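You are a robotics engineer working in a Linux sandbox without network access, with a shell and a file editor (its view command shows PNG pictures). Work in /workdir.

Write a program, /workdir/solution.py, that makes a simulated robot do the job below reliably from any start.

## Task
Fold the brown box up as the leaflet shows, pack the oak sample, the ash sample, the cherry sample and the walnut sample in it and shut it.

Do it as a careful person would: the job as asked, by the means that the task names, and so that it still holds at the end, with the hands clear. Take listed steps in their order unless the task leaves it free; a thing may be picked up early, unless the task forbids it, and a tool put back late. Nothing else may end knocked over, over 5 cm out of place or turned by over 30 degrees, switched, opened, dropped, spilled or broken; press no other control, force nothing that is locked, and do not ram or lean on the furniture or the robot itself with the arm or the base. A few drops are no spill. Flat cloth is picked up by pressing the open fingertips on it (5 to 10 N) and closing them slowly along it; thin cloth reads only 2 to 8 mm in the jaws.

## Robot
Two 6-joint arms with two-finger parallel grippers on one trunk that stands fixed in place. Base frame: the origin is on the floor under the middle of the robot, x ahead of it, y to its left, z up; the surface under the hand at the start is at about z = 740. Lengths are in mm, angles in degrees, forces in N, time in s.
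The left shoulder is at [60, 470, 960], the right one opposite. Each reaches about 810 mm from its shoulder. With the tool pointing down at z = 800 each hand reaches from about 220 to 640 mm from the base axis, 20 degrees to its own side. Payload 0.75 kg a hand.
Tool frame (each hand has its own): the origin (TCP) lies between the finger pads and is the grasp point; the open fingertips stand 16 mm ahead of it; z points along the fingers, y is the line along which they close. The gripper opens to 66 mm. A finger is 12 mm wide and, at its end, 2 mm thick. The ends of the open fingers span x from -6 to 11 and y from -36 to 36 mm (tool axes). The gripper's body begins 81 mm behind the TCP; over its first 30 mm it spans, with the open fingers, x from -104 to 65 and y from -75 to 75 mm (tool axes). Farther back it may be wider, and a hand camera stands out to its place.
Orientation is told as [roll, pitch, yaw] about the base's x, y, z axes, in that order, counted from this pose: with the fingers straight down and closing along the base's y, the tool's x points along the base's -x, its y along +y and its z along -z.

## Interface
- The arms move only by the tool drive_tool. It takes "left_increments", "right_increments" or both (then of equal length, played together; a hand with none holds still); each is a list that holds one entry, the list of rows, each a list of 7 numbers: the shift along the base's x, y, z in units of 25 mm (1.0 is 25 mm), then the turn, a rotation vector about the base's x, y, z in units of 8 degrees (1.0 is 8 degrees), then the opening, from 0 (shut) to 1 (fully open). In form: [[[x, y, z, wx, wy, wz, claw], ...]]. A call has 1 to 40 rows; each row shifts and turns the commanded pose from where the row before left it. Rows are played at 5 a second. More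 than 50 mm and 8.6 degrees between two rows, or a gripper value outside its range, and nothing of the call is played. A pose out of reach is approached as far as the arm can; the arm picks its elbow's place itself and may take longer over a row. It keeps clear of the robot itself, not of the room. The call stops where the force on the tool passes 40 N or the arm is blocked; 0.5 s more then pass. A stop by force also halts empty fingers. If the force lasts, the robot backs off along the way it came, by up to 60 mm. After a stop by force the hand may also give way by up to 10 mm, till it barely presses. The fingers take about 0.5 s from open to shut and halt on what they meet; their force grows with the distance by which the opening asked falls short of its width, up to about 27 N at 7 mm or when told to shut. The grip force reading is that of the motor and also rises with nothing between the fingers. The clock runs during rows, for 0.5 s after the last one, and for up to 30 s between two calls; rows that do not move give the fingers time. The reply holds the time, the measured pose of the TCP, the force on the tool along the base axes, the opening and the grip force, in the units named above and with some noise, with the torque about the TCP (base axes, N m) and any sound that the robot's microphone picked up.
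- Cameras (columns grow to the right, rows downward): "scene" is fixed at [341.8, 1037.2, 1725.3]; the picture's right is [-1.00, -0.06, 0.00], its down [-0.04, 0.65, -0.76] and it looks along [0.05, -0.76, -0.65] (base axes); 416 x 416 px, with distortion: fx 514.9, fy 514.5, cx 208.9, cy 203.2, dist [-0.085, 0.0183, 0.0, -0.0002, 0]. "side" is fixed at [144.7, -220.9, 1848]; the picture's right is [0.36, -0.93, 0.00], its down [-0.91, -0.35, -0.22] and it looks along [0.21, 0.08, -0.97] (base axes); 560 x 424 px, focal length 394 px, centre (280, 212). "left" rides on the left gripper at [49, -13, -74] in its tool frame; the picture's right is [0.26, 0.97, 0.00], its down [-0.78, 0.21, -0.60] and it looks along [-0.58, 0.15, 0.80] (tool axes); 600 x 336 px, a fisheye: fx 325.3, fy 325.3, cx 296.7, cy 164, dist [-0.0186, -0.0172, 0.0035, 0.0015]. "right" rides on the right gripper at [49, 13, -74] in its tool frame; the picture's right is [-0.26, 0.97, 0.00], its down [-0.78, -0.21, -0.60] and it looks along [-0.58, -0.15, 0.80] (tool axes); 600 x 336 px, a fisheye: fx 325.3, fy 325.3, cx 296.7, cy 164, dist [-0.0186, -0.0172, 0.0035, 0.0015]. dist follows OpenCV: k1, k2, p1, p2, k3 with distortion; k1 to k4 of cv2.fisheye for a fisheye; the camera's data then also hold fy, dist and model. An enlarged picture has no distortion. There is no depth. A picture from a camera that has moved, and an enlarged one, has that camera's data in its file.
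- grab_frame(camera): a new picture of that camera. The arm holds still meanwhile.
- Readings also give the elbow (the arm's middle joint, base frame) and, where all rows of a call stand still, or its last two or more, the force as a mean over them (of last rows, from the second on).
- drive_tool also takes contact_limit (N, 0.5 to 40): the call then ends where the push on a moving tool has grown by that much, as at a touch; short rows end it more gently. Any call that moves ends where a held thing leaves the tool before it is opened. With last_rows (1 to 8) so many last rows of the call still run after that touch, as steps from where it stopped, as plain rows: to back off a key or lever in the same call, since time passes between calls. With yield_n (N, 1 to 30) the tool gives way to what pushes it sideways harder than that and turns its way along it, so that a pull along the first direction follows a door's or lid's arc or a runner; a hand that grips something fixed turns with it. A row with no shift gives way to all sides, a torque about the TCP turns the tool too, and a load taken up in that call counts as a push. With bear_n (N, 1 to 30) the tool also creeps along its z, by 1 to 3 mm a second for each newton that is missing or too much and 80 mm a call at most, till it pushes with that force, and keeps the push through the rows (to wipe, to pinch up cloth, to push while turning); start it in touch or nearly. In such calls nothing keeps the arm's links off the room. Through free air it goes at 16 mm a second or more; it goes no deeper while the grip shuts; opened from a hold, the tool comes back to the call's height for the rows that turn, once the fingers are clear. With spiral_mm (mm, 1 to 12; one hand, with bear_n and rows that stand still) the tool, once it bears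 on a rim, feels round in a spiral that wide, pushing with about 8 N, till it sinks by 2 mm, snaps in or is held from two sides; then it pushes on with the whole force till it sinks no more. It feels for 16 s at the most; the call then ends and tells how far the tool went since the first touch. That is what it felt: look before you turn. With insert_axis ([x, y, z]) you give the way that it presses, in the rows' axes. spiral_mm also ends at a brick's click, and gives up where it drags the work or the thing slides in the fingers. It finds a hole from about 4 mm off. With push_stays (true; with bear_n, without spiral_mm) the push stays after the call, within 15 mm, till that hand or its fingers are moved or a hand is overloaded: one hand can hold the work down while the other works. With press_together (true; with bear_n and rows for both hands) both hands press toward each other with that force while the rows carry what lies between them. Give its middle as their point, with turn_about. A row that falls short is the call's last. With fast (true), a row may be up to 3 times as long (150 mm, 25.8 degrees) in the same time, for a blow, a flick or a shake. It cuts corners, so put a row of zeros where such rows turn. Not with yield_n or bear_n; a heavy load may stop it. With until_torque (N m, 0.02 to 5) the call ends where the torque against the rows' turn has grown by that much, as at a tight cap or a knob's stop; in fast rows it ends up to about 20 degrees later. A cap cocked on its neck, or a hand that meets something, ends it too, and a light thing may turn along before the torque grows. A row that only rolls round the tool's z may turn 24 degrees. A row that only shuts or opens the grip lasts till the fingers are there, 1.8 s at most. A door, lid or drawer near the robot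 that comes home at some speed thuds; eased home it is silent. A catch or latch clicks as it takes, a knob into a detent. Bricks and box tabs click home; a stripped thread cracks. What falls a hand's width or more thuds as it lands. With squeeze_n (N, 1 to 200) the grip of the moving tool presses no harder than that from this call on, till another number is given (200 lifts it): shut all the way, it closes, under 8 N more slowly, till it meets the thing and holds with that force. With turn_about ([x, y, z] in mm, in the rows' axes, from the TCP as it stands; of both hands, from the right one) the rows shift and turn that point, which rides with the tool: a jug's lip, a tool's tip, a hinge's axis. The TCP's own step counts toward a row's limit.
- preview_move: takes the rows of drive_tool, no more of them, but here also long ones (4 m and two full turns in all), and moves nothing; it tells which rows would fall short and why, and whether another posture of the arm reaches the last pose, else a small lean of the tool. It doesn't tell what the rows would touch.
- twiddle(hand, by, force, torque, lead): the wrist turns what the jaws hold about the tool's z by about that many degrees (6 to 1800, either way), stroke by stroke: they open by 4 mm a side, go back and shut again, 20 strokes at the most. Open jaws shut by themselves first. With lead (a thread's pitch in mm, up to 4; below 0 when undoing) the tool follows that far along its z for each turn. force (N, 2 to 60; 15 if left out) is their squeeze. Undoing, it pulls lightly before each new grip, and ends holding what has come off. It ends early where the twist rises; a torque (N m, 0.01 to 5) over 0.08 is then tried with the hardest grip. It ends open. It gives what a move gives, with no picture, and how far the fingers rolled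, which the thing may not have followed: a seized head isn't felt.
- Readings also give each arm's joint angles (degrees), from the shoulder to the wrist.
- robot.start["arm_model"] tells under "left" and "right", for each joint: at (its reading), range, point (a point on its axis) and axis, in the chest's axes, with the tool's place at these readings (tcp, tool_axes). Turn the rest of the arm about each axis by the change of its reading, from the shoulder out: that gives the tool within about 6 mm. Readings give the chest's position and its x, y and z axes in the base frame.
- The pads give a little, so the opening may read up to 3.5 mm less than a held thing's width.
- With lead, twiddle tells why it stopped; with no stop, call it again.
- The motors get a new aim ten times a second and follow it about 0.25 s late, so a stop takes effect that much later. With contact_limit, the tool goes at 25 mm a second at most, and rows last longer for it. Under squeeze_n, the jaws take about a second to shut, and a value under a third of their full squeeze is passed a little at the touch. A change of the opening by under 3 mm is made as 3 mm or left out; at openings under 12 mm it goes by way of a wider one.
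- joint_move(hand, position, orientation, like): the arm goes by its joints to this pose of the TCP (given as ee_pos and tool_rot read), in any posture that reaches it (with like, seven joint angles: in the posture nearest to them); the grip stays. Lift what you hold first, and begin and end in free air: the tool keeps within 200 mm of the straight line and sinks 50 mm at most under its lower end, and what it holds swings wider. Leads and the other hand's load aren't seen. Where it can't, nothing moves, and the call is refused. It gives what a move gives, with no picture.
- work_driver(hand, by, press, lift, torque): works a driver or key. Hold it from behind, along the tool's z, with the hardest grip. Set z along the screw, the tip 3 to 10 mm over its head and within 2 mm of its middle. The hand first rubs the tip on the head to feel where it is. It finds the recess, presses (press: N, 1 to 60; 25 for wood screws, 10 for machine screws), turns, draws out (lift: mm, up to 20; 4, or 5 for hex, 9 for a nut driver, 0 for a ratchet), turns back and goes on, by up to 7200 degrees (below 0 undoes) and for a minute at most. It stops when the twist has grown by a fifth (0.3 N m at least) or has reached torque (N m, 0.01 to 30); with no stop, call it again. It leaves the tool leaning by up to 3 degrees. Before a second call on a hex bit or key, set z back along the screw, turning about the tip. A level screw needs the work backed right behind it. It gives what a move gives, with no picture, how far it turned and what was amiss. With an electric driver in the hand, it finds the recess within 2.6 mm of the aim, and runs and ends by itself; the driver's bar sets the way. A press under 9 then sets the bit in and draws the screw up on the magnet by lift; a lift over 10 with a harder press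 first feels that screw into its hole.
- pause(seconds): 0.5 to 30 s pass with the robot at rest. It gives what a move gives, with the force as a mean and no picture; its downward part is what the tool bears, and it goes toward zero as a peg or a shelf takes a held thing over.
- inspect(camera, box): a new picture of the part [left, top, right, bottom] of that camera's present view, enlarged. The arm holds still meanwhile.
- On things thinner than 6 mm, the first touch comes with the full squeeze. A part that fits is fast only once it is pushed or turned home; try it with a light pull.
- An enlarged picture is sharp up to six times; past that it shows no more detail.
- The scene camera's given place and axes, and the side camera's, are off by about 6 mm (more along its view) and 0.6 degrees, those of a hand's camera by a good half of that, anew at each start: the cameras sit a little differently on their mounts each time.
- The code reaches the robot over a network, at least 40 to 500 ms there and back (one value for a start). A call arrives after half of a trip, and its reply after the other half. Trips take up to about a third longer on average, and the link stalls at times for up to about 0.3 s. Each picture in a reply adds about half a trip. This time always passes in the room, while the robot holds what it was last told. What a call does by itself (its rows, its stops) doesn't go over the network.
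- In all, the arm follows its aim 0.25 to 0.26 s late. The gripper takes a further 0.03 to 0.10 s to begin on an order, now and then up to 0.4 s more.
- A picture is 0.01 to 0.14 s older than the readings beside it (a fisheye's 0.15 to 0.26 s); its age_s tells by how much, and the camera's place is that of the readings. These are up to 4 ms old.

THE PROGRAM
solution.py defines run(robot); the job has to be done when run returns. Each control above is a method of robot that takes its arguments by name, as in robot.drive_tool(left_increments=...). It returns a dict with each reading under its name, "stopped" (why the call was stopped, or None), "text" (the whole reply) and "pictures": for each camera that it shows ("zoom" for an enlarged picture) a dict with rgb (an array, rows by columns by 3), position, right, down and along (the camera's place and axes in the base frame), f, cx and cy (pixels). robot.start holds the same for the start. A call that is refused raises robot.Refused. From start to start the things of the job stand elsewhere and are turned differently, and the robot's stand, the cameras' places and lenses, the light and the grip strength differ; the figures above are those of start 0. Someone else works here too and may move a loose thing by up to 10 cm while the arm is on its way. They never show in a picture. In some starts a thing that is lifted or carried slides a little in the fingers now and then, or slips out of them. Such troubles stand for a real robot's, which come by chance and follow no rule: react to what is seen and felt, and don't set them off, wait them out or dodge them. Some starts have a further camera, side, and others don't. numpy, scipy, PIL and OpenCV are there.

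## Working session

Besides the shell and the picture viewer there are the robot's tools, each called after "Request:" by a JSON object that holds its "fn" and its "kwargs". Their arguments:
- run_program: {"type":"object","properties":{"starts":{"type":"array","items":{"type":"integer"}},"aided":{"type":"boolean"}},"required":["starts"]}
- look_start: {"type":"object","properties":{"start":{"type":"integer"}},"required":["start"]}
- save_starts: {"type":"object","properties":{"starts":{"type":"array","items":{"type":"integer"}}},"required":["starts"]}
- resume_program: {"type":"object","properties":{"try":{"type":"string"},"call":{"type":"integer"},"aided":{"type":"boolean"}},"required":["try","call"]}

Start 0 reads:
clock: 0.0
left_ee_pos: [391.9, 143.6, 975.2]
left_tool_rot: [0.9, 1.0, -0.2]
left_contact_force: [-0.6, -1.4, -0.5]
left_moment: [0.02, 0.02, 0.02]
left_gripper_width: 66.0
left_gripper_force: 0.1
left_joint angles: [44.5, 23.1, 0.0, 74.2, 0.1, 84.1, 44.3]
left_elbow: [182.9, 349.0, 1213.1]
right_ee_pos: [396.6, -229.1, 1006.2]
right_tool_rot: [-0.7, 0.9, 0.2]
right_contact_force: [0.6, 0.4, -0.1]
right_moment: [-0.02, 0.02, 0.0]
right_gripper_width: 66.0
right_gripper_force: 0.0
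right_joint angles: [35.6, 11.8, 0.0, 85.0, 0.0, 84.3, 35.4]
right_elbow: [157.1, -400.1, 1240.9]
chest position: [0.1, 0.1, 960.0]
chest axes: [[1.0, 0.0, 0.0], [0.0, 1.0, 0.0], [0.0, 0.0, 1.0]]
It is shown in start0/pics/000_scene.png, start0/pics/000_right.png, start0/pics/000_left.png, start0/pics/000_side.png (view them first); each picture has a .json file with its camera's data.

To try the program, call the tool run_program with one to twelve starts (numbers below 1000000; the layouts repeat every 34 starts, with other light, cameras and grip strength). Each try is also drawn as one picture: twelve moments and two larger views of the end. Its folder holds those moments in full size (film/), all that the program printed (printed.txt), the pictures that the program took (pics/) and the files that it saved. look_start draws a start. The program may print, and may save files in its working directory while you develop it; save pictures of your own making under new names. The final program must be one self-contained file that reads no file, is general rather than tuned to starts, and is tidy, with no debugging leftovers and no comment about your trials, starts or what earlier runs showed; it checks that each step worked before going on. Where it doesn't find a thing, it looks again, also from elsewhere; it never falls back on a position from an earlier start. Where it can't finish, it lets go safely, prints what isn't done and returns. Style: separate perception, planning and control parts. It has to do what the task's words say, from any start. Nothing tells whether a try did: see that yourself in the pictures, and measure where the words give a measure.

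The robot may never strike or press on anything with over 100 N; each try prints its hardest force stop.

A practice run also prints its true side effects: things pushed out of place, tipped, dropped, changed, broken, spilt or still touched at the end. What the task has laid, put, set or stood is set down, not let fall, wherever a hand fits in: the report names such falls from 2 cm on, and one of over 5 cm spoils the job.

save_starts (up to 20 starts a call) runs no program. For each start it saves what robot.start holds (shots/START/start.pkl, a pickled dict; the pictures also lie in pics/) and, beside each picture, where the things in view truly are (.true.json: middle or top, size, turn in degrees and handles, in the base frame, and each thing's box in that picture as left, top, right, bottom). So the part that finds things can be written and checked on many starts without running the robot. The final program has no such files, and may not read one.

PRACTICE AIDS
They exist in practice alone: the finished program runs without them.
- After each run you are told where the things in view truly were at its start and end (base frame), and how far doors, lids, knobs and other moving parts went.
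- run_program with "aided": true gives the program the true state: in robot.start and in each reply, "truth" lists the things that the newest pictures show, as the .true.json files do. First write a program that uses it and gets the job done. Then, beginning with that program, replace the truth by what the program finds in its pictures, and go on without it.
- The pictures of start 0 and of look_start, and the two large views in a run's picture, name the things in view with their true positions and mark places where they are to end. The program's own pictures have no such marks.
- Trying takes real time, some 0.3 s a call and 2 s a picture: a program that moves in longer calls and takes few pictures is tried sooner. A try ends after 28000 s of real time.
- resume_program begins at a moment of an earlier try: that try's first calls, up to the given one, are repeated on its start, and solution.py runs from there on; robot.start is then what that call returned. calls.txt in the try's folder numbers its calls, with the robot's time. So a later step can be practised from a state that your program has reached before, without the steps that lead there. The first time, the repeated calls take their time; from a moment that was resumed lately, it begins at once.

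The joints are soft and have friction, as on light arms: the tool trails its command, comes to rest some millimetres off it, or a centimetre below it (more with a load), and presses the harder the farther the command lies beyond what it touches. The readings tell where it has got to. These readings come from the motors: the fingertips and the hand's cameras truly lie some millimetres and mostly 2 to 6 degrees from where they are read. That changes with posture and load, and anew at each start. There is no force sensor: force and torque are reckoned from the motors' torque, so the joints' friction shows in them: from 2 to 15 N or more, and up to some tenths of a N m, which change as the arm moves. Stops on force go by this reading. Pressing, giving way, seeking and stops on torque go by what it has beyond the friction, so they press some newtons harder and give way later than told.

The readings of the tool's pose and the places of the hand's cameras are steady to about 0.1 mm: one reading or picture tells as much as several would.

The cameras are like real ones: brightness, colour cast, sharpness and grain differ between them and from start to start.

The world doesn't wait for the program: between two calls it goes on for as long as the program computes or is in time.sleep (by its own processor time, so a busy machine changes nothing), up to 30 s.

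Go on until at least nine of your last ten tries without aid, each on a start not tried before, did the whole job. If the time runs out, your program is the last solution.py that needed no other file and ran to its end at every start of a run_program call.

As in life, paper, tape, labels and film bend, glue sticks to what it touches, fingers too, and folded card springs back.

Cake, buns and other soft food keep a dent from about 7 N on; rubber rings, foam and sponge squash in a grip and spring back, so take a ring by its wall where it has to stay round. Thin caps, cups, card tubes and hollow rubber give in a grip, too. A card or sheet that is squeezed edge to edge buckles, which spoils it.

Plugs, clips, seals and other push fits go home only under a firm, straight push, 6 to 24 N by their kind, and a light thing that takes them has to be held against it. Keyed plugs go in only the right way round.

```bash
cd /workdir; ls -laR . | head -50; cat start0/pics/*.json; nproc; free -g; python3 -V
```

```text
.:
total 16
drwxr-xr-x  4 agent agent 4096 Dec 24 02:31 .
drwxr-xr-x 22 root  root  4096 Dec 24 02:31 ..
drwxr-xr-x  2 agent agent 4096 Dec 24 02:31 pics
drwxr-xr-x  3 agent agent 4096 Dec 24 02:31 start0

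./pics:
total 8
drwxr-xr-x 2 agent agent 4096 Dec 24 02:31 .
drwxr-xr-x 4 agent agent 4096 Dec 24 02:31 ..

./start0:
total 12
drwxr-xr-x 3 agent agent 4096 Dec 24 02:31 .
drwxr-xr-x 4 agent agent 4096 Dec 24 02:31 ..
drwxr-xr-x 2 agent agent 4096 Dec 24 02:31 pics

./start0/pics:
total 1260
drwxr-xr-x 2 agent agent   4096 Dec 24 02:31 .
drwxr-xr-x 3 agent agent   4096 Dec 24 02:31 ..
-rw-r--r-- 1 agent agent    273 Jan  1  1970 000_left.json
-rw-r--r-- 1 agent agent 322556 Jan  1  1970 000_left.png
-rw-r--r-- 1 agent agent    274 Jan  1  1970 000_right.json
-rw-r--r-- 1 agent agent 286120 Jan  1  1970 000_right.png
-rw-r--r-- 1 agent agent    271 Jan  1  1970 000_scene.json
-rw-r--r-- 1 agent agent 260299 Jan  1  1970 000_scene.png
-rw-r--r-- 1 agent agent    196 Jan  1  1970 000_side.json
-rw-r--r-- 1 agent agent 390311 Jan  1  1970 000_side.png
{"position": [344.4, 130.5, 1049.6], "right": [-0.2552, 0.9667, 0.0202], "down": [0.7862, 0.1953, 0.5864], "along": [0.5629, 0.1656, -0.8098], "f": 325.3, "cx": 296.7, "cy": 164.0, "fy": 325.3, "dist": [-0.0186, -0.0172, 0.0035, 0.0015], "model": "fisheye", "age_s": 0.231}{"position": [349.8, -215.2, 1081.7], "right": [0.2498, 0.9682, -0.0144], "down": [0.7862, -0.194, 0.5867], "along": [0.5652, -0.158, -0.8097], "f": 325.3, "cx": 296.7, "cy": 164.0, "fy": 325.3, "dist": [-0.0186, -0.0172, 0.0035, 0.0015], "model": "fisheye", "age_s": 0.192}{"position": [341.8, 1037.2, 1725.3], "right": [-0.9981, -0.061, 0.0], "down": [-0.0398, 0.6506, -0.7584], "along": [0.0463, -0.757, -0.6518], "f": 514.9, "cx": 208.9, "cy": 203.2, "fy": 514.5, "dist": [-0.085, 0.0183, 0.0, -0.0002, 0], "model": "radial", "age_s": 0.034}{"position": [144.7, -220.9, 1848.0], "right": [0.3573, -0.934, 0.0], "down": [-0.9101, -0.3482, -0.2244], "along": [0.2096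, 0.0802, -0.9745], "f": 394.3, "cx": 280.0, "cy": 212.0, "age_s": 0.024}2
               total        used        free      shared  buff/cache   available
Mem:               3           0           3           0           0           3
Swap:              0           0           0
Python 3.13.15
```

View /workdir/start0/pics/000_scene.png

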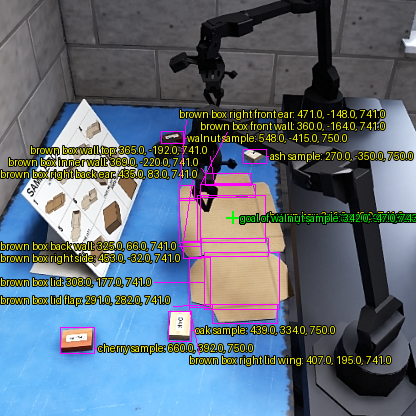

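View /workdir/start0/pics/000_side.png

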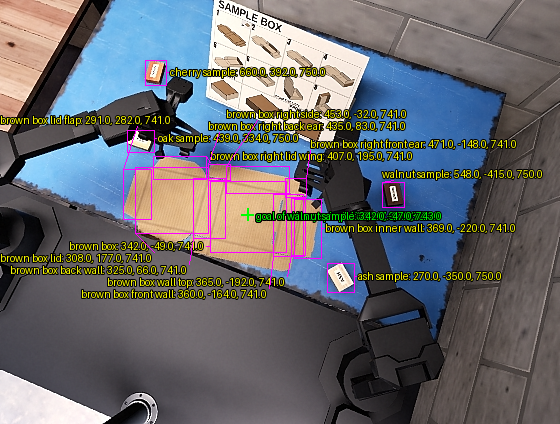

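View /workdir/start0/pics/000_left.png

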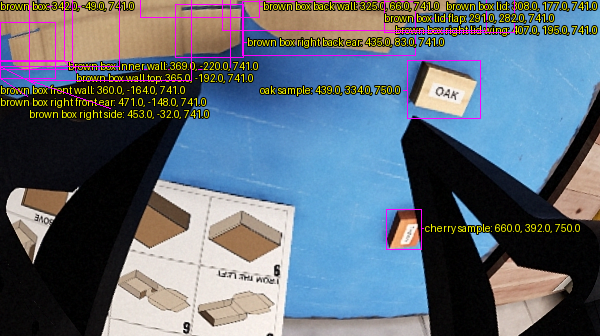

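View /workdir/start0/pics/000_right.png

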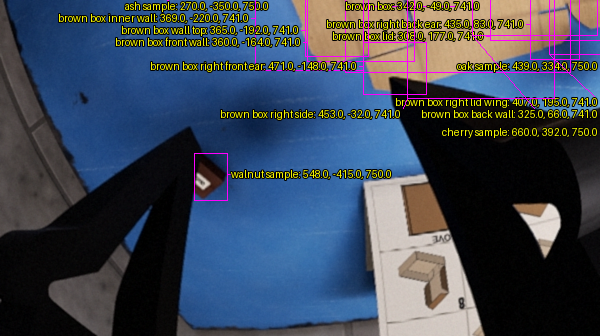

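Request:
{"fn": "save_starts", "kwargs": {"starts": [0,1,2,3,4,5,6,7,8,9,10,11,12,13,14,15,16,17,18,19]}}

```text
shots/0: start.pkl, pics/000_scene.true.json, pics/000_right.true.json, pics/000_left.true.json, pics/000_side.true.json
shots/1: start.pkl, pics/000_scene.true.json, pics/000_right.true.json, pics/000_left.true.json, pics/000_side.true.json
shots/2: start.pkl, pics/000_scene.true.json, pics/000_right.true.json, pics/000_left.true.json, pics/000_side.true.json
shots/3: start.pkl, pics/000_scene.true.json, pics/000_right.true.json, pics/000_left.true.json, pics/000_side.true.json
shots/4: start.pkl, pics/000_scene.true.json, pics/000_right.true.json, pics/000_left.true.json, pics/000_side.true.json
shots/5: start.pkl, pics/000_scene.true.json, pics/000_right.true.json, pics/000_left.true.json, pics/000_side.true.json
shots/6: start.pkl, pics/000_scene.true.json, pics/000_right.true.json, pics/000_left.true.json, pics/000_side.true.json
shots/7: start.pkl, pics/000_scene.true.json, pics/000_right.true.json, pics/000_left.true.json, pics/000_side.true.json
shots/8: start.pkl, pics/000_scene.true.json, pics/000_right.true.json, pics/000_left.true.json, pics/000_side.true.json
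shots/9: start.pkl, pics/000_scene.true.json, pics/000_right.true.json, pics/000_left.true.json, pics/000_side.true.json
shots/10: start.pkl, pics/000_scene.true.json, pics/000_right.true.json, pics/000_left.true.json, pics/000_side.true.json
shots/11: start.pkl, pics/000_scene.true.json, pics/000_right.true.json, pics/000_left.true.json, pics/000_side.true.json
shots/12: start.pkl, pics/000_scene.true.json, pics/000_right.true.json, pics/000_left.true.json, pics/000_side.true.json
shots/13: start.pkl, pics/000_scene.true.json, pics/000_right.true.json, pics/000_left.true.json, pics/000_side.true.json
shots/14: start.pkl, pics/000_scene.true.json, pics/000_right.true.json, pics/000_left.true.json, pics/000_side.true.json
shots/15: start.pkl, pics/000_scene.true.json, pics/000_right.true.json, pics/000_left.true.json, pics/000_side.true.json
shots/16: start.pkl, pics/000_scene.true.json, pics/000_right.true.json, pics/000_left.true.json, pics/000_side.true.json
shots/17: start.pkl, pics/000_scene.true.json, pics/000_right.true.json, pics/000_left.true.json, pics/000_side.true.json
shots/18: start.pkl, pics/000_scene.true.json, pics/000_right.true.json, pics/000_left.true.json, pics/000_side.true.json
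shots/19: start.pkl, pics/000_scene.true.json, pics/000_right.true.json, pics/000_left.true.json, pics/000_side.true.json
```

```bash
cd /workdir; ls -R shots | head -30; cat shots/0/pics/*side*.true.json; python3 -c "
import pickle
d=pickle.load(open('shots/0/start.pkl','rb'))
for k,v in d.items():
    if k!='pictures': print(k,':',v)
"
```

```text
shots:
0
1
10
11
12
13
14
15
16
17
18
19
2
3
4
5
6
7
8
9

shots/0:
pics
start.pkl

shots/0/pics:
000_left.json
000_left.png
000_left.true.json
{"time_s": 0.0, "things": [{"name": "brown box", "centre": [342.0, -49.0, 741.0], "size": [173.0, 183.0, 3.0], "yaw": 9.0, "tilt": 0, "foot_top_z": [740.0, 743.0], "box": [210, 181, 286, 252]}, {"name": "oak sample", "centre": [439.0, 334.0, 750.0], "size": [66.0, 46.0, 20.0], "yaw": 92.0, "tilt": 0, "foot_top_z": [740.0, 760.0], "box": [127, 130, 154, 152]}, {"name": "brown box inside", "top": [342.0, -47.0, 743.0], "size": [146.0, 146.0], "yaw": 9.0}, {"name": "ash sample", "centre": [270.0, -350.0, 750.0], "size": [66.0, 46.0, 20.0], "yaw": 50.0, "tilt": 0, "foot_top_z": [740.0, 760.0], "box": [327, 263, 354, 292]}, {"name": "cherry sample", "centre": [660.0, 392.0, 750.0], "size": [66.0, 46.0, 20.0], "yaw": 11.0, "tilt": 0, "foot_top_z": [740.0, 760.0], "box": [145, 60, 166, 85]}, {"name": "walnut sample", "centre": [548.0, -415.0, 750.0], "size": [66.0, 46.0, 20.0], "yaw": -151.0, "tilt": 0, "foot_top_z": [740.0, 760.0], "box": [382, 182, 404, 207]}, {"name": "brown box right lid wing", "centre": [407.0, 195.0, 741.0], "handles": [[420.0, 209.0, 741.0]], "moves": "turns", "axis": [0.15, -0.99, 0.0], "pivot": [389.0, 189.0, 741.0], "now": 0.0, "shut_open": [90.0, 0.0], "box": [153, 156, 206, 179]}, {"name": "brown box right back ear", "centre": [435.0, 83.0, 741.0], "handles": [[427.0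, 103.0, 741.0]], "moves": "turns", "axis": [0.99, 0.15, 0.0], "pivot": [440.0, 55.0, 741.0], "now": 0.0, "shut_open": [90.0, 0.0], "box": [208, 164, 230, 180]}, {"name": "brown box lid", "centre": [308.0, 177.0, 741.0], "moves": "turns", "axis": [0.99, 0.15, 0.0], "pivot": [321.0, 91.0, 741.0], "now": 0.0, "shut_open": [90.0, 0.0], "box": [135, 167, 208, 233]}, {"name": "brown box back wall", "centre": [325.0, 66.0, 741.0], "moves": "turns", "axis": [0.99, 0.15, 0.0], "pivot": [328.0, 42.0, 741.0], "now": -0.0, "shut_open": [90.0, 0.0], "box": [193, 178, 225, 238]}, {"name": "brown box inner wall", "centre": [369.0, -220.0, 741.0], "handles": [[371.0, -236.0, 741.0]], "moves": "turns", "axis": [-0.99, -0.15, 0.0], "pivot": [365.0, -196.0, 741.0], "now": 0.0, "shut_open": [90.0, 0.0], "box": [294, 199, 321, 258]}, {"name": "brown box wall top", "centre": [365.0, -192.0, 741.0], "moves": "turns", "axis": [-0.99, -0.15, 0.0], "pivot": [364.0, -189.0, 741.0], "now": -0.0, "shut_open": [90.0, 0.0], "box": [291, 198, 305, 255]}, {"name": "brown box front wall", "centre": [360.0, -164.0, 741.0], "moves": "turns", "axis": [-0.99, -0.15, 0.0], "pivot": [356.0, -139.0, 741.0], "now": -0.0, "shut_open": [90.0, 0.0], "box": [273, 194, 303, 256]}, {"name": "brown box right front ear", "centre": [471.0, -148.0, 741.0], "handles": [[470.0, -171.0, 741.0]], "moves": "turns", "axis": [-0.99, -0.15, 0.0], "pivot": [467.0, -119.0, 741.0], "now": -0.0, "shut_open": [90.0, 0.0], "box": [285, 178, 306, 197]}, {"name": "brown box lid flap", "centre": [291.0, 282.0, 741.0], "handles": [[289.0, 296.0, 741.0]], "moves": "turns", "axis": [0.99, 0.15, 0.0], "pivot": [294.0, 262.0, 741.0], "now": 0.0, "shut_open": [90.0, 0.0], "box": [123, 169, 151, 219]}, {"name": "brown box right side", "centre":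 [453.0, -32.0, 741.0], "moves": "turns", "axis": [0.15, -0.99, 0.0], "pivot": [428.0, -36.0, 741.0], "now": 0.0, "shut_open": [90.0, 0.0], "box": [226, 166, 289, 193]}]}stopped : None
text : clock: 0.0
left_ee_pos: [391.9, 143.6, 975.2]
left_tool_rot: [0.9, 1.0, -0.2]
left_contact_force: [-0.6, -1.4, -0.5]
left_moment: [0.02, 0.02, 0.02]
left_gripper_width: 66.0
left_gripper_force: 0.1
left_joint angles: [44.5, 23.1, 0.0, 74.2, 0.1, 84.1, 44.3]
left_elbow: [182.9, 349.0, 1213.1]
right_ee_pos: [396.6, -229.1, 1006.2]
right_tool_rot: [-0.7, 0.9, 0.2]
right_contact_force: [0.6, 0.4, -0.1]
right_moment: [-0.02, 0.02, 0.0]
right_gripper_width: 66.0
right_gripper_force: 0.0
right_joint angles: [35.6, 11.8, 0.0, 85.0, 0.0, 84.3, 35.4]
right_elbow: [157.1, -400.1, 1240.9]
chest position: [0.1, 0.1, 960.0]
chest axes: [[1.0, 0.0, 0.0], [0.0, 1.0, 0.0], [0.0, 0.0, 1.0]]
clock : 0.0
left_ee_pos : [391.9, 143.6, 975.2]
left_tool_rot : [0.9, 1.0, -0.2]
left_contact_force : [-0.6, -1.4, -0.5]
left_moment : [0.02, 0.02, 0.02]
left_gripper_width : 66.0
left_gripper_force : 0.1
left_joint angles : [44.5, 23.1, 0.0, 74.2, 0.1, 84.1, 44.3]
left_elbow : [182.9, 349.0, 1213.1]
right_ee_pos : [396.6, -229.1, 1006.2]
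right_tool_rot : [-0.7, 0.9, 0.2]
right_contact_force : [0.6, 0.4, -0.1]
right_moment : [-0.02, 0.02, 0.0]
right_gripper_width : 66.0
right_gripper_force : 0.0
right_joint angles : [35.6, 11.8, 0.0, 85.0, 0.0, 84.3, 35.4]
right_elbow : [157.1, -400.1, 1240.9]
chest position : [0.1, 0.1, 960.0]
chest axes : [[1.0, 0.0, 0.0], [0.0, 1.0, 0.0], [0.0, 0.0, 1.0]]
arm_model : {'left': {'at': [44.52, 23.07, 0.0, 74.15, 0.07, 84.13, 44.29], 'range': [[-175.0, 175.0], [-104.0, 70.0], [0.0, 0.0], [2.0, 178.0], [-175.0, 175.0], [-105.0, 126.0], [-175.0, 175.0]], 'point': [[60.0, 470.0, -48.0], [60.0, 470.0, 0.0], [60.0, 470.0, 0.0], [182.9, 349.2, 252.7], [324.4, 210.1, 227.5], [395.1, 140.5, 215.0], [393.3, 142.2, 110.2]], 'axis': [[0.0, 0.0, -1.0], [0.7011, 0.7131, 0.0], [0.0, 0.0, 0.0], [0.7011, 0.7131, 0.0], [-0.7074, 0.6955, 0.1257], [0.701, 0.7132, -0.0011], [0.0176, -0.0157, 0.9997]], 'slides': [False, False, False, False, False, False, False], 'tcp': [391.7, 143.7, 15.3], 'tool_axes': [[-0.9999, 0.0029, 0.0169], [0.0032, 0.9999, 0.0157], [-0.0168, 0.0157, -0.9997]]}, 'right': {'at': [35.6, 11.83, 0.0, 84.99, -0.01, 84.32, 35.36], 'range': [[-175.0, 175.0], [-104.0, 70.0], [0.0, 0.0], [2.0, 178.0], [-175.0, 175.0], [-105.0, 126.0], [-175.0, 175.0]], 'point': [[60.0, -470.0, -48.1], [60.0, -470.0, 0.0], [60.0, -470.0, 0.0], [157.4, -400.3, 281.4], [318.9, -284.7, 257.7], [399.6, -226.9, 245.8], [397.9, -228.1, 141.1]], 'axis': [[0.0, 0.0, 1.0], [-0.5822, 0.8131, 0.0], [0.0, 0.0, 0.0], [-0.5822, 0.8131, 0.0], [0.8073, 0.578, -0.1187], [-0.5822, 0.8131, -0.0001], [-0.016, -0.0116, -0.9998]], 'slides': [False, False, False, False, False, False, False], 'tcp': [396.5, -229.2, 46.1], 'tool_axes': [[-0.9999, -0.0034, 0.0152], [-0.0036, 0.9999, -0.0115], [-0.0152, -0.0116, -0.9998]]}}
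```

```bash
cd /workdir; cat > /tmp/a.py <<'E'
import json,glob
for s in range(20):
    th={}
    for f in glob.glob(f'shots/{s}/pics/*.true.json'):
        for t in json.load(open(f))['things']: th.setdefault(t['name'],t)
    b=th['brown box']
    print(s,b['centre'],b['size'],b['yaw'],th.get('brown box inside',{}).get('size'), [ (k[:3],th[k]['centre'][:2],th[k]['yaw'],th[k]['size']) for k in th if 'sample' in k], len(th))
E
python3 /tmp/a.py
python3 -c "
from PIL import Image
ims=[Image.open(f'shots/{s}/pics/000_scene.png') for s in range(12)]
print([i.size for i in ims])
W=Image.new('RGB',(416*4,416*3))
for k,i in enumerate(ims): W.paste(i,(416*(k%4),416*(k//4)))
W.save('/tmp/m.png')
ims=[Image.open(f'shots/{s}/pics/000_side.png') for s in range(12)]
print([i.size for i in ims])
W=Image.new('RGB',(560*3,424*4))
for k,i in enumerate(ims): W.paste(i,(560*(k%3),424*(k//3)))
W.save('/tmp/m2.png')
"
```

```text
0 [342.0, -49.0, 741.0] [173.0, 183.0, 3.0] 9.0 [146.0, 146.0] [('oak', [439.0, 334.0], 92.0, [66.0, 46.0, 20.0]), ('ash', [270.0, -350.0], 50.0, [66.0, 46.0, 20.0]), ('che', [660.0, 392.0], 11.0, [66.0, 46.0, 20.0]), ('wal', [548.0, -415.0], -151.0, [66.0, 46.0, 20.0])] 16
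1 [393.0, 30.0, 741.0] [173.0, 183.0, 3.0] 34.0 [146.0, 146.0] [('oak', [539.0, 250.0], 17.0, [66.0, 46.0, 20.0]), ('ash', [444.0, -440.0], -23.0, [66.0, 46.0, 20.0]), ('che', [522.0, 384.0], -27.0, [66.0, 46.0, 20.0]), ('wal', [652.0, -266.0], -70.0, [66.0, 46.0, 20.0])] 16
2 [398.0, -232.0, 741.0] [173.0, 183.0, 3.0] -9.0 [146.0, 146.0] [('oak', [395.0, 304.0], 64.0, [66.0, 46.0, 20.0]), ('ash', [335.0, -484.0], -164.0, [66.0, 46.0, 20.0]), ('che', [535.0, 169.0], -121.0, [66.0, 46.0, 20.0]), ('wal', [650.0, -445.0], -173.0, [66.0, 46.0, 20.0])] 16
3 [426.0, -78.0, 741.0] [173.0, 183.0, 3.0] -10.0 [146.0, 146.0] [('oak', [338.0, 358.0], -99.0, [66.0, 46.0, 20.0]), ('ash', [455.0, -431.0], 85.0, [66.0, 46.0, 20.0]), ('che', [430.0, 377.0], -61.0, [66.0, 46.0, 20.0]), ('wal', [664.0, -274.0], 73.0, [66.0, 46.0, 20.0])] 16
4 [378.0, -18.0, 741.0] [173.0, 183.0, 3.0] 8.0 [146.0, 146.0] [('oak', [435.0, 376.0], -59.0, [66.0, 46.0, 20.0]), ('ash', [278.0, -448.0], -92.0, [66.0, 46.0, 20.0]), ('che', [536.0, 299.0], 92.0, [66.0, 46.0, 20.0]), ('wal', [534.0, -368.0], -165.0, [66.0, 46.0, 20.0])] 16
5 [377.0, -136.0, 741.0] [173.0, 183.0, 3.0] 24.0 [146.0, 146.0] [('oak', [487.0, 379.0], -68.0, [66.0, 46.0, 20.0]), ('ash', [479.0, -383.0], 66.0, [66.0, 46.0, 20.0]), ('che', [328.0, 257.0], 127.0, [66.0, 46.0, 20.0]), ('wal', [362.0, -437.0], -137.0, [66.0, 46.0, 20.0])] 16
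6 [366.0, -114.0, 741.0] [173.0, 183.0, 3.0] -32.0 [146.0, 146.0] [('oak', [450.0, 451.0], 125.0, [66.0, 46.0, 20.0]), ('ash', [393.0, -411.0], -64.0, [66.0, 46.0, 20.0]), ('che', [268.0, 170.0], 12.0, [66.0, 46.0, 20.0]), ('wal', [649.0, -421.0], 133.0, [66.0, 46.0, 20.0])] 16
7 [470.0, -93.0, 741.0] [173.0, 183.0, 3.0] 35.0 [146.0, 146.0] [('oak', [445.0, 416.0], 41.0, [66.0, 46.0, 20.0]), ('ash', [666.0, -391.0], -19.0, [66.0, 46.0, 20.0]), ('che', [492.0, 261.0], -163.0, [66.0, 46.0, 20.0]), ('wal', [509.0, -397.0], 81.0, [66.0, 46.0, 20.0])] 16
8 [433.0, -95.0, 741.0] [173.0, 183.0, 3.0] 4.0 [146.0, 146.0] [('oak', [307.0, 380.0], 78.0, [66.0, 46.0, 20.0]), ('ash', [304.0, -338.0], -121.0, [66.0, 46.0, 20.0]), ('che', [506.0, 308.0], -62.0, [66.0, 46.0, 20.0]), ('wal', [547.0, -351.0], 16.0, [66.0, 46.0, 20.0])] 16
9 [366.0, -12.0, 741.0] [173.0, 183.0, 3.0] -4.0 [146.0, 146.0] [('oak', [249.0, 384.0], 12.0, [66.0, 46.0, 20.0]), ('ash', [355.0, -348.0], 64.0, [66.0, 46.0, 20.0]), ('che', [621.0, 335.0], -127.0, [66.0, 46.0, 20.0]), ('wal', [545.0, -318.0], -18.0, [66.0, 46.0, 20.0])] 16
10 [390.0, -76.0, 741.0] [173.0, 183.0, 3.0] 33.0 [146.0, 146.0] [('oak', [450.0, 372.0], -30.0, [66.0, 46.0, 20.0]), ('ash', [406.0, -419.0], -89.0, [66.0, 46.0, 20.0]), ('che', [628.0, 273.0], 168.0, [66.0, 46.0, 20.0]), ('wal', [540.0, -530.0], 91.0, [66.0, 46.0, 20.0])] 16
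11 [490.0, -54.0, 741.0] [173.0, 183.0, 3.0] 18.0 [146.0, 146.0] [('oak', [414.0, 372.0], -34.0, [66.0, 46.0, 20.0]), ('ash', [475.0, -340.0], -108.0, [66.0, 46.0, 20.0]), ('che', [549.0, 373.0], 48.0, [66.0, 46.0, 20.0]), ('wal', [663.0, -267.0], 92.0, [66.0, 46.0, 20.0])] 16
12 [450.0, -97.0, 741.0] [173.0, 183.0, 3.0] 5.0 [146.0, 146.0] [('oak', [505.0, 351.0], 35.0, [66.0, 46.0, 20.0]), ('ash', [458.0, -366.0], -133.0, [66.0, 46.0, 20.0]), ('che', [684.0, 271.0], 161.0, [66.0, 46.0, 20.0]), ('wal', [675.0, -394.0], 98.0, [66.0, 46.0, 20.0])] 16
13 [474.0, -86.0, 741.0] [173.0, 183.0, 3.0] 23.0 [146.0, 146.0] [('oak', [425.0, 358.0], -84.0, [66.0, 46.0, 20.0]), ('ash', [641.0, -370.0], 140.0, [66.0, 46.0, 20.0]), ('che', [611.0, 168.0], 174.0, [66.0, 46.0, 20.0]), ('wal', [272.0, -443.0], 115.0, [66.0, 46.0, 20.0])] 16
14 [419.0, -121.0, 741.0] [173.0, 183.0, 3.0] 12.0 [146.0, 146.0] [('oak', [430.0, 376.0], -134.0, [66.0, 46.0, 20.0]), ('ash', [352.0, -419.0], 23.0, [66.0, 46.0, 20.0]), ('che', [501.0, 247.0], -27.0, [66.0, 46.0, 20.0]), ('wal', [526.0, -366.0], 126.0, [66.0, 46.0, 20.0])] 16
15 [390.0, -102.0, 741.0] [173.0, 183.0, 3.0] 34.0 [146.0, 146.0] [('oak', [505.0, 102.0], 122.0, [66.0, 46.0, 20.0]), ('ash', [361.0, -427.0], -108.0, [66.0, 46.0, 20.0]), ('che', [466.0, 262.0], 76.0, [66.0, 46.0, 20.0]), ('wal', [464.0, -467.0], 170.0, [66.0, 46.0, 20.0])] 16
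16 [340.0, -103.0, 741.0] [173.0, 183.0, 3.0] -12.0 [146.0, 146.0] [('oak', [594.0, 124.0], 124.0, [66.0, 46.0, 20.0]), ('ash', [544.0, -293.0], -76.0, [66.0, 46.0, 20.0]), ('che', [605.0, 392.0], -151.0, [66.0, 46.0, 20.0]), ('wal', [423.0, -435.0], 93.0, [66.0, 46.0, 20.0])] 16
17 [338.0, -18.0, 741.0] [173.0, 183.0, 3.0] 167.0 [146.0, 146.0] [('oak', [486.0, 413.0], 109.0, [66.0, 46.0, 20.0]), ('ash', [461.0, -334.0], -145.0, [66.0, 46.0, 20.0]), ('che', [246.0, 212.0], 1.0, [66.0, 46.0, 20.0]), ('wal', [447.0, -457.0], 121.0, [66.0, 46.0, 20.0])] 16
18 [425.0, 42.0, 741.0] [173.0, 183.0, 3.0] -176.0 [146.0, 146.0] [('oak', [490.0, 362.0], -153.0, [66.0, 46.0, 20.0]), ('ash', [432.0, -441.0], -91.0, [66.0, 46.0, 20.0]), ('che', [378.0, 518.0], 39.0, [66.0, 46.0, 20.0]), ('wal', [648.0, -359.0], -98.0, [66.0, 46.0, 20.0])] 16
19 [305.0, -5.0, 741.0] [173.0, 183.0, 3.0] 7.0 [146.0, 146.0] [('oak', [401.0, 526.0], 88.0, [66.0, 46.0, 20.0]), ('ash', [462.0, -395.0], 28.0, [66.0, 46.0, 20.0]), ('che', [517.0, 313.0], 80.0, [66.0, 46.0, 20.0]), ('wal', [386.0, -243.0], -167.0, [66.0, 46.0, 20.0])] 16
[(416, 416), (416, 416), (416, 416), (416, 416), (416, 416), (416, 416), (416, 416), (416, 416), (416, 416), (416, 416), (416, 416), (416, 416)]
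[(560, 424), (560, 424), (560, 424), (560, 424), (560, 424), (560, 424), (560, 424), (560, 424), (560, 424), (560, 424), (560, 424), (560, 424)]
```

View /tmp/m.png

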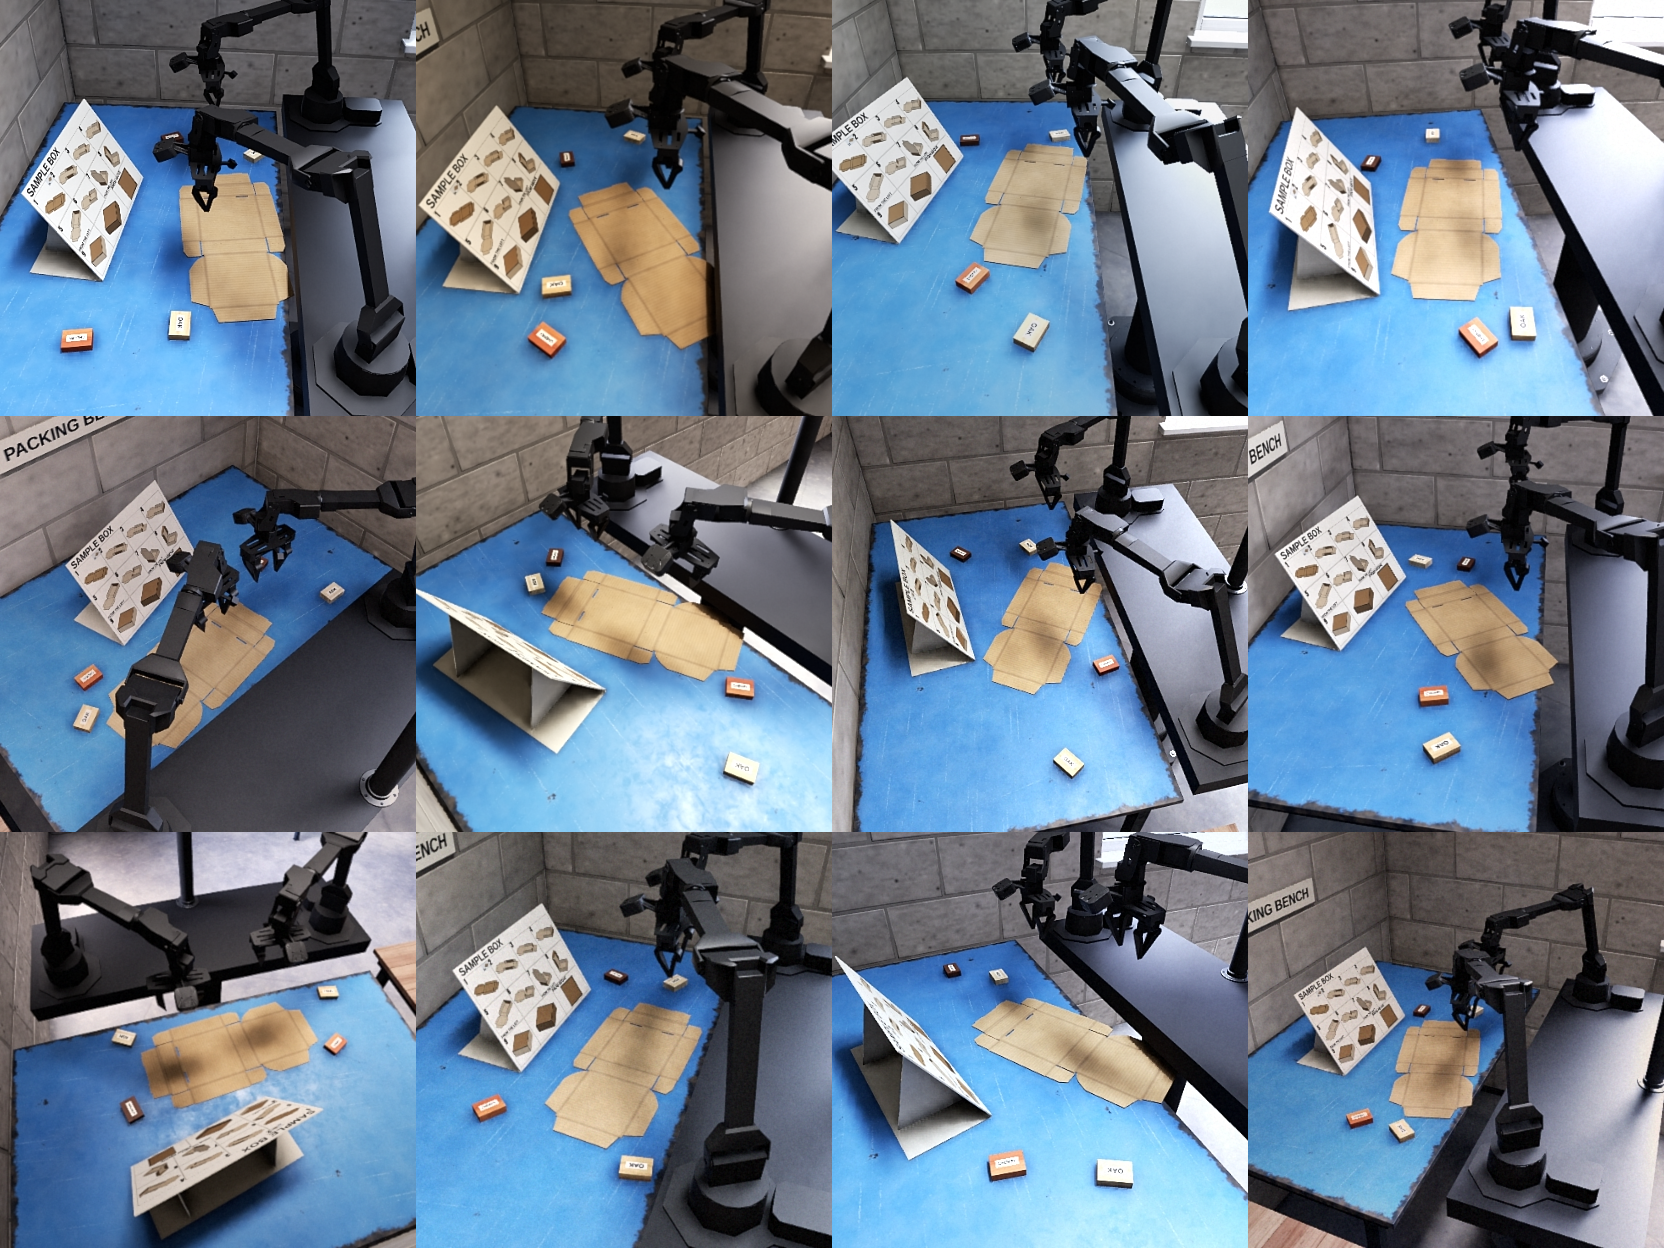

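View /tmp/m2.png

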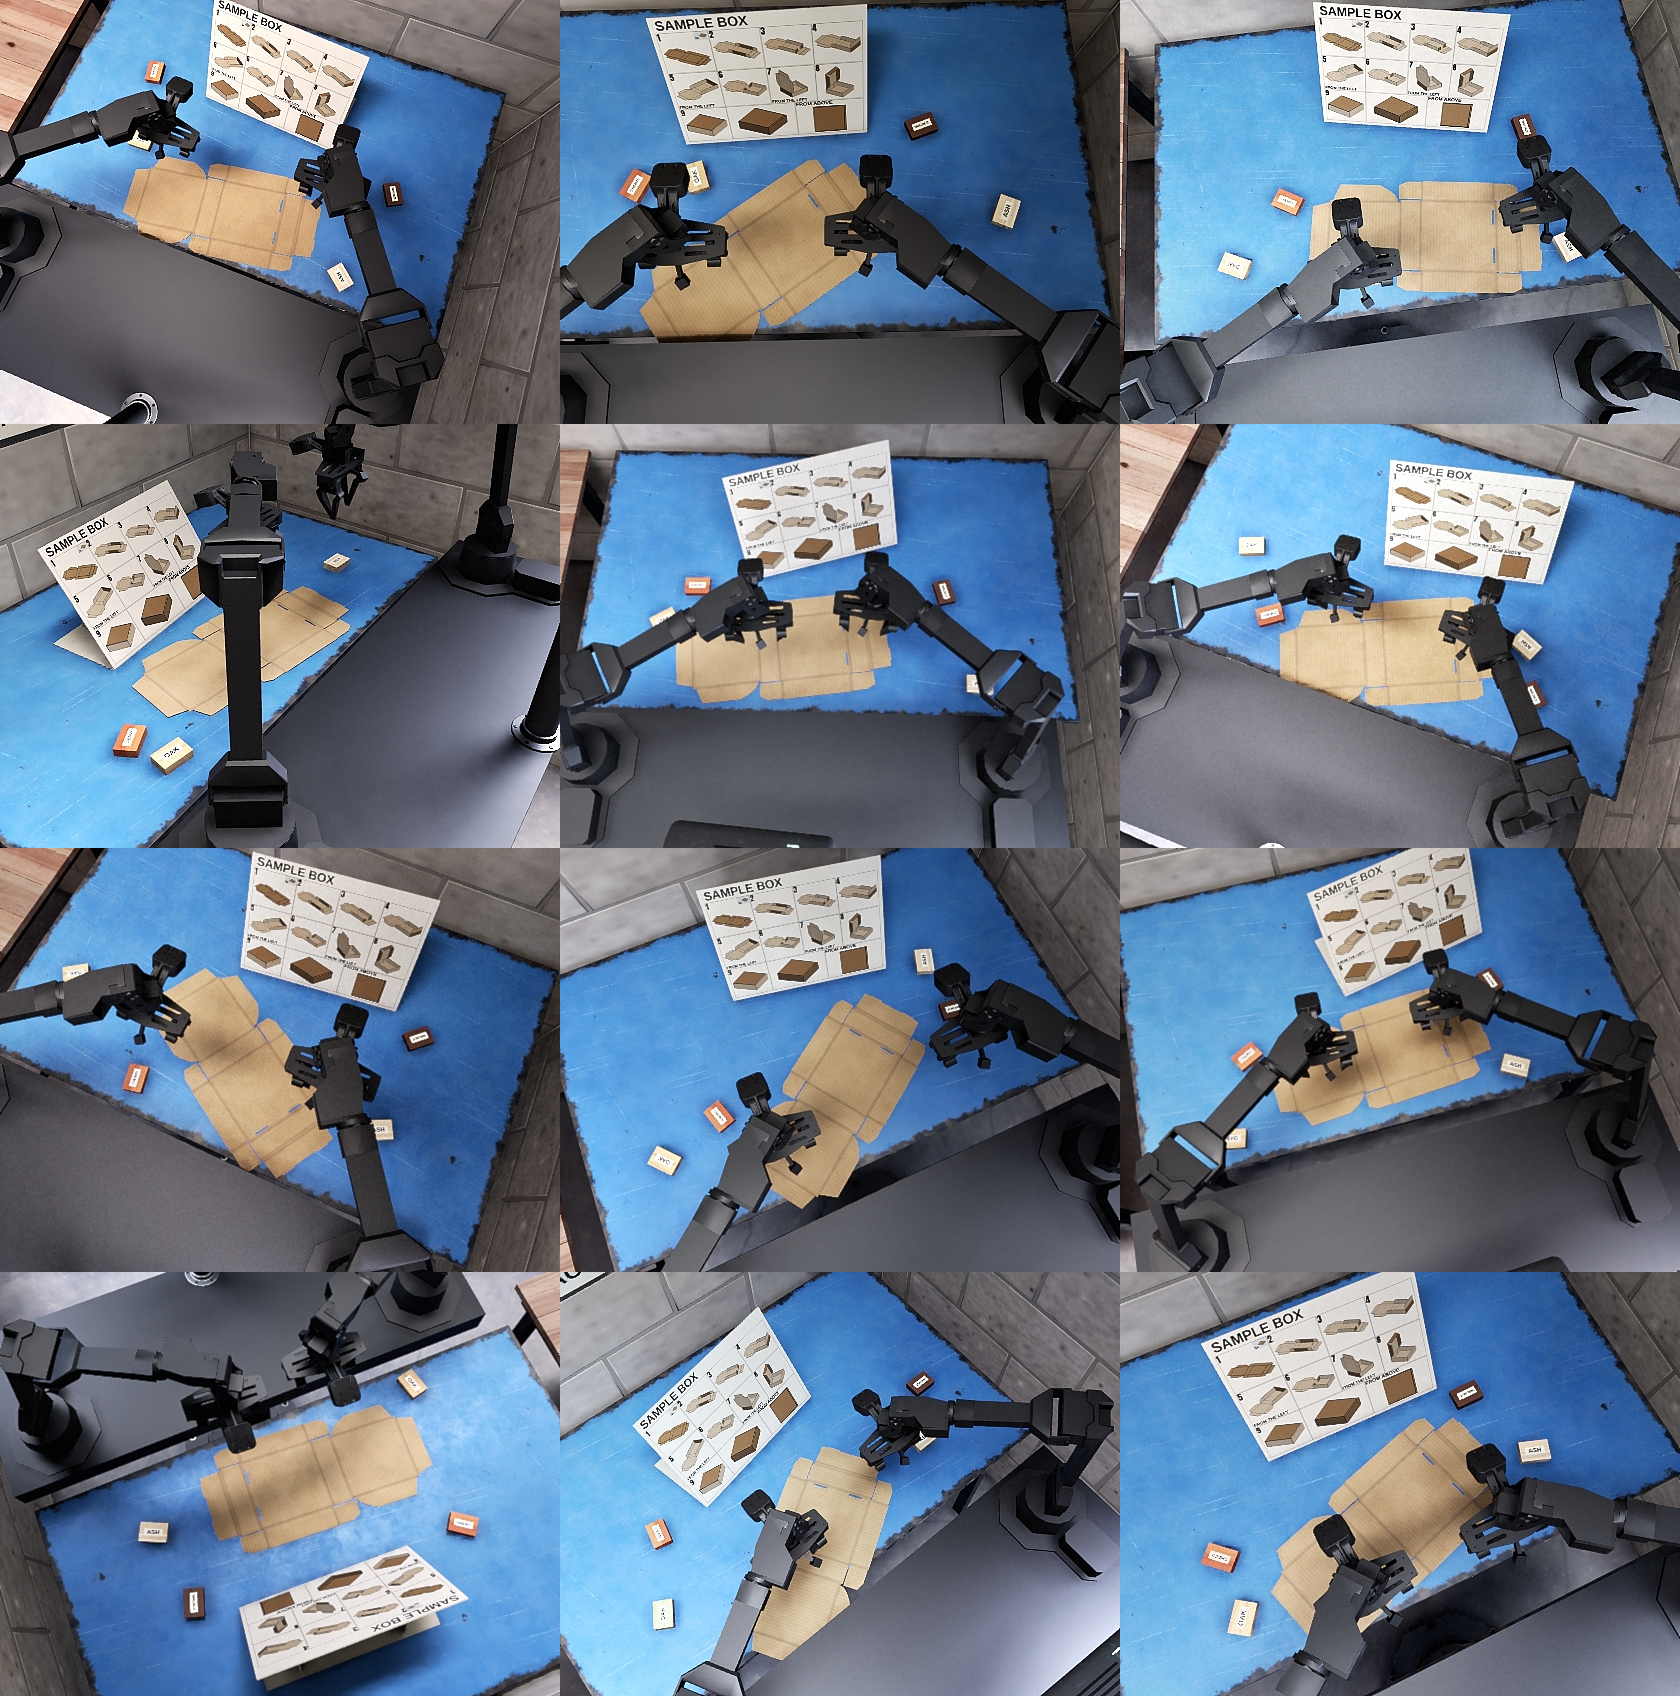

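Request:
{"fn": "save_starts", "kwargs": {"starts": [20,21,22,23,24,25,26,27,28,29,30,31,32,33,34,35,51,52,68,69]}}

```text
shots/20: start.pkl, pics/000_scene.true.json, pics/000_right.true.json, pics/000_left.true.json, pics/000_side.true.json
shots/21: start.pkl, pics/000_scene.true.json, pics/000_right.true.json, pics/000_left.true.json, pics/000_side.true.json
shots/22: start.pkl, pics/000_scene.true.json, pics/000_right.true.json, pics/000_left.true.json, pics/000_side.true.json
shots/23: start.pkl, pics/000_scene.true.json, pics/000_right.true.json, pics/000_left.true.json, pics/000_side.true.json
shots/24: start.pkl, pics/000_scene.true.json, pics/000_right.true.json, pics/000_left.true.json, pics/000_side.true.json
shots/25: start.pkl, pics/000_scene.true.json, pics/000_right.true.json, pics/000_left.true.json, pics/000_side.true.json
shots/26: start.pkl, pics/000_scene.true.json, pics/000_right.true.json, pics/000_left.true.json, pics/000_side.true.json
shots/27: start.pkl, pics/000_scene.true.json, pics/000_right.true.json, pics/000_left.true.json, pics/000_side.true.json
shots/28: start.pkl, pics/000_scene.true.json, pics/000_right.true.json, pics/000_left.true.json, pics/000_side.true.json
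shots/29: start.pkl, pics/000_scene.true.json, pics/000_right.true.json, pics/000_left.true.json, pics/000_side.true.json
shots/30: start.pkl, pics/000_scene.true.json, pics/000_right.true.json, pics/000_left.true.json, pics/000_side.true.json
shots/31: start.pkl, pics/000_scene.true.json, pics/000_right.true.json, pics/000_left.true.json, pics/000_side.true.json
shots/32: start.pkl, pics/000_scene.true.json, pics/000_right.true.json, pics/000_left.true.json, pics/000_side.true.json
shots/33: start.pkl, pics/000_scene.true.json, pics/000_right.true.json, pics/000_left.true.json, pics/000_side.true.json
shots/34: start.pkl, pics/000_scene.true.json, pics/000_right.true.json, pics/000_left.true.json, pics/000_side.true.json
shots/35: start.pkl, pics/000_scene.true.json, pics/000_right.true.json, pics/000_left.true.json, pics/000_side.true.json
shots/51: start.pkl, pics/000_scene.true.json, pics/000_right.true.json, pics/000_left.true.json, pics/000_side.true.json
shots/52: start.pkl, pics/000_scene.true.json, pics/000_right.true.json, pics/000_left.true.json, pics/000_side.true.json
shots/68: start.pkl, pics/000_scene.true.json, pics/000_right.true.json, pics/000_left.true.json, pics/000_side.true.json
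shots/69: start.pkl, pics/000_scene.true.json, pics/000_right.true.json, pics/000_left.true.json, pics/000_side.true.json
```

```bash
cd /workdir; cat > solution.py <<'E'
from PIL import Image
def run(robot):
    print(robot.start.keys())
    for t in robot.start.get('truth',[]): print(t)
    r=robot.inspect(camera='side',box=[190,0,400,140])
    print(r.keys(), r['text'])
    print({k:(v if k!='rgb' else v.shape) for k,v in r['pictures']['zoom'].items()})
    r=robot.inspect(camera='side',box=[190,10,295,80])
    r=robot.inspect(camera='side',box=[285,20,390,90])
    r=robot.inspect(camera='side',box=[190,65,295,135])
    r=robot.inspect(camera='side',box=[285,65,390,135])
    r=robot.drive_tool(left_increments=[[[0,1.5,0.3,0,0,0,1]]*8],right_increments=[[[0,-1.5,0.3,0,0,0,1]]*8])
    print(r.keys(), r['text'], r['pictures'].keys())
    r=robot.inspect(camera='side',box=[170,160,440,310])
    r=robot.inspect(camera='side',box=[330,170,440,300])
    r=robot.inspect(camera='side',box=[170,170,300,300])
E
```

```text
(no output)
```

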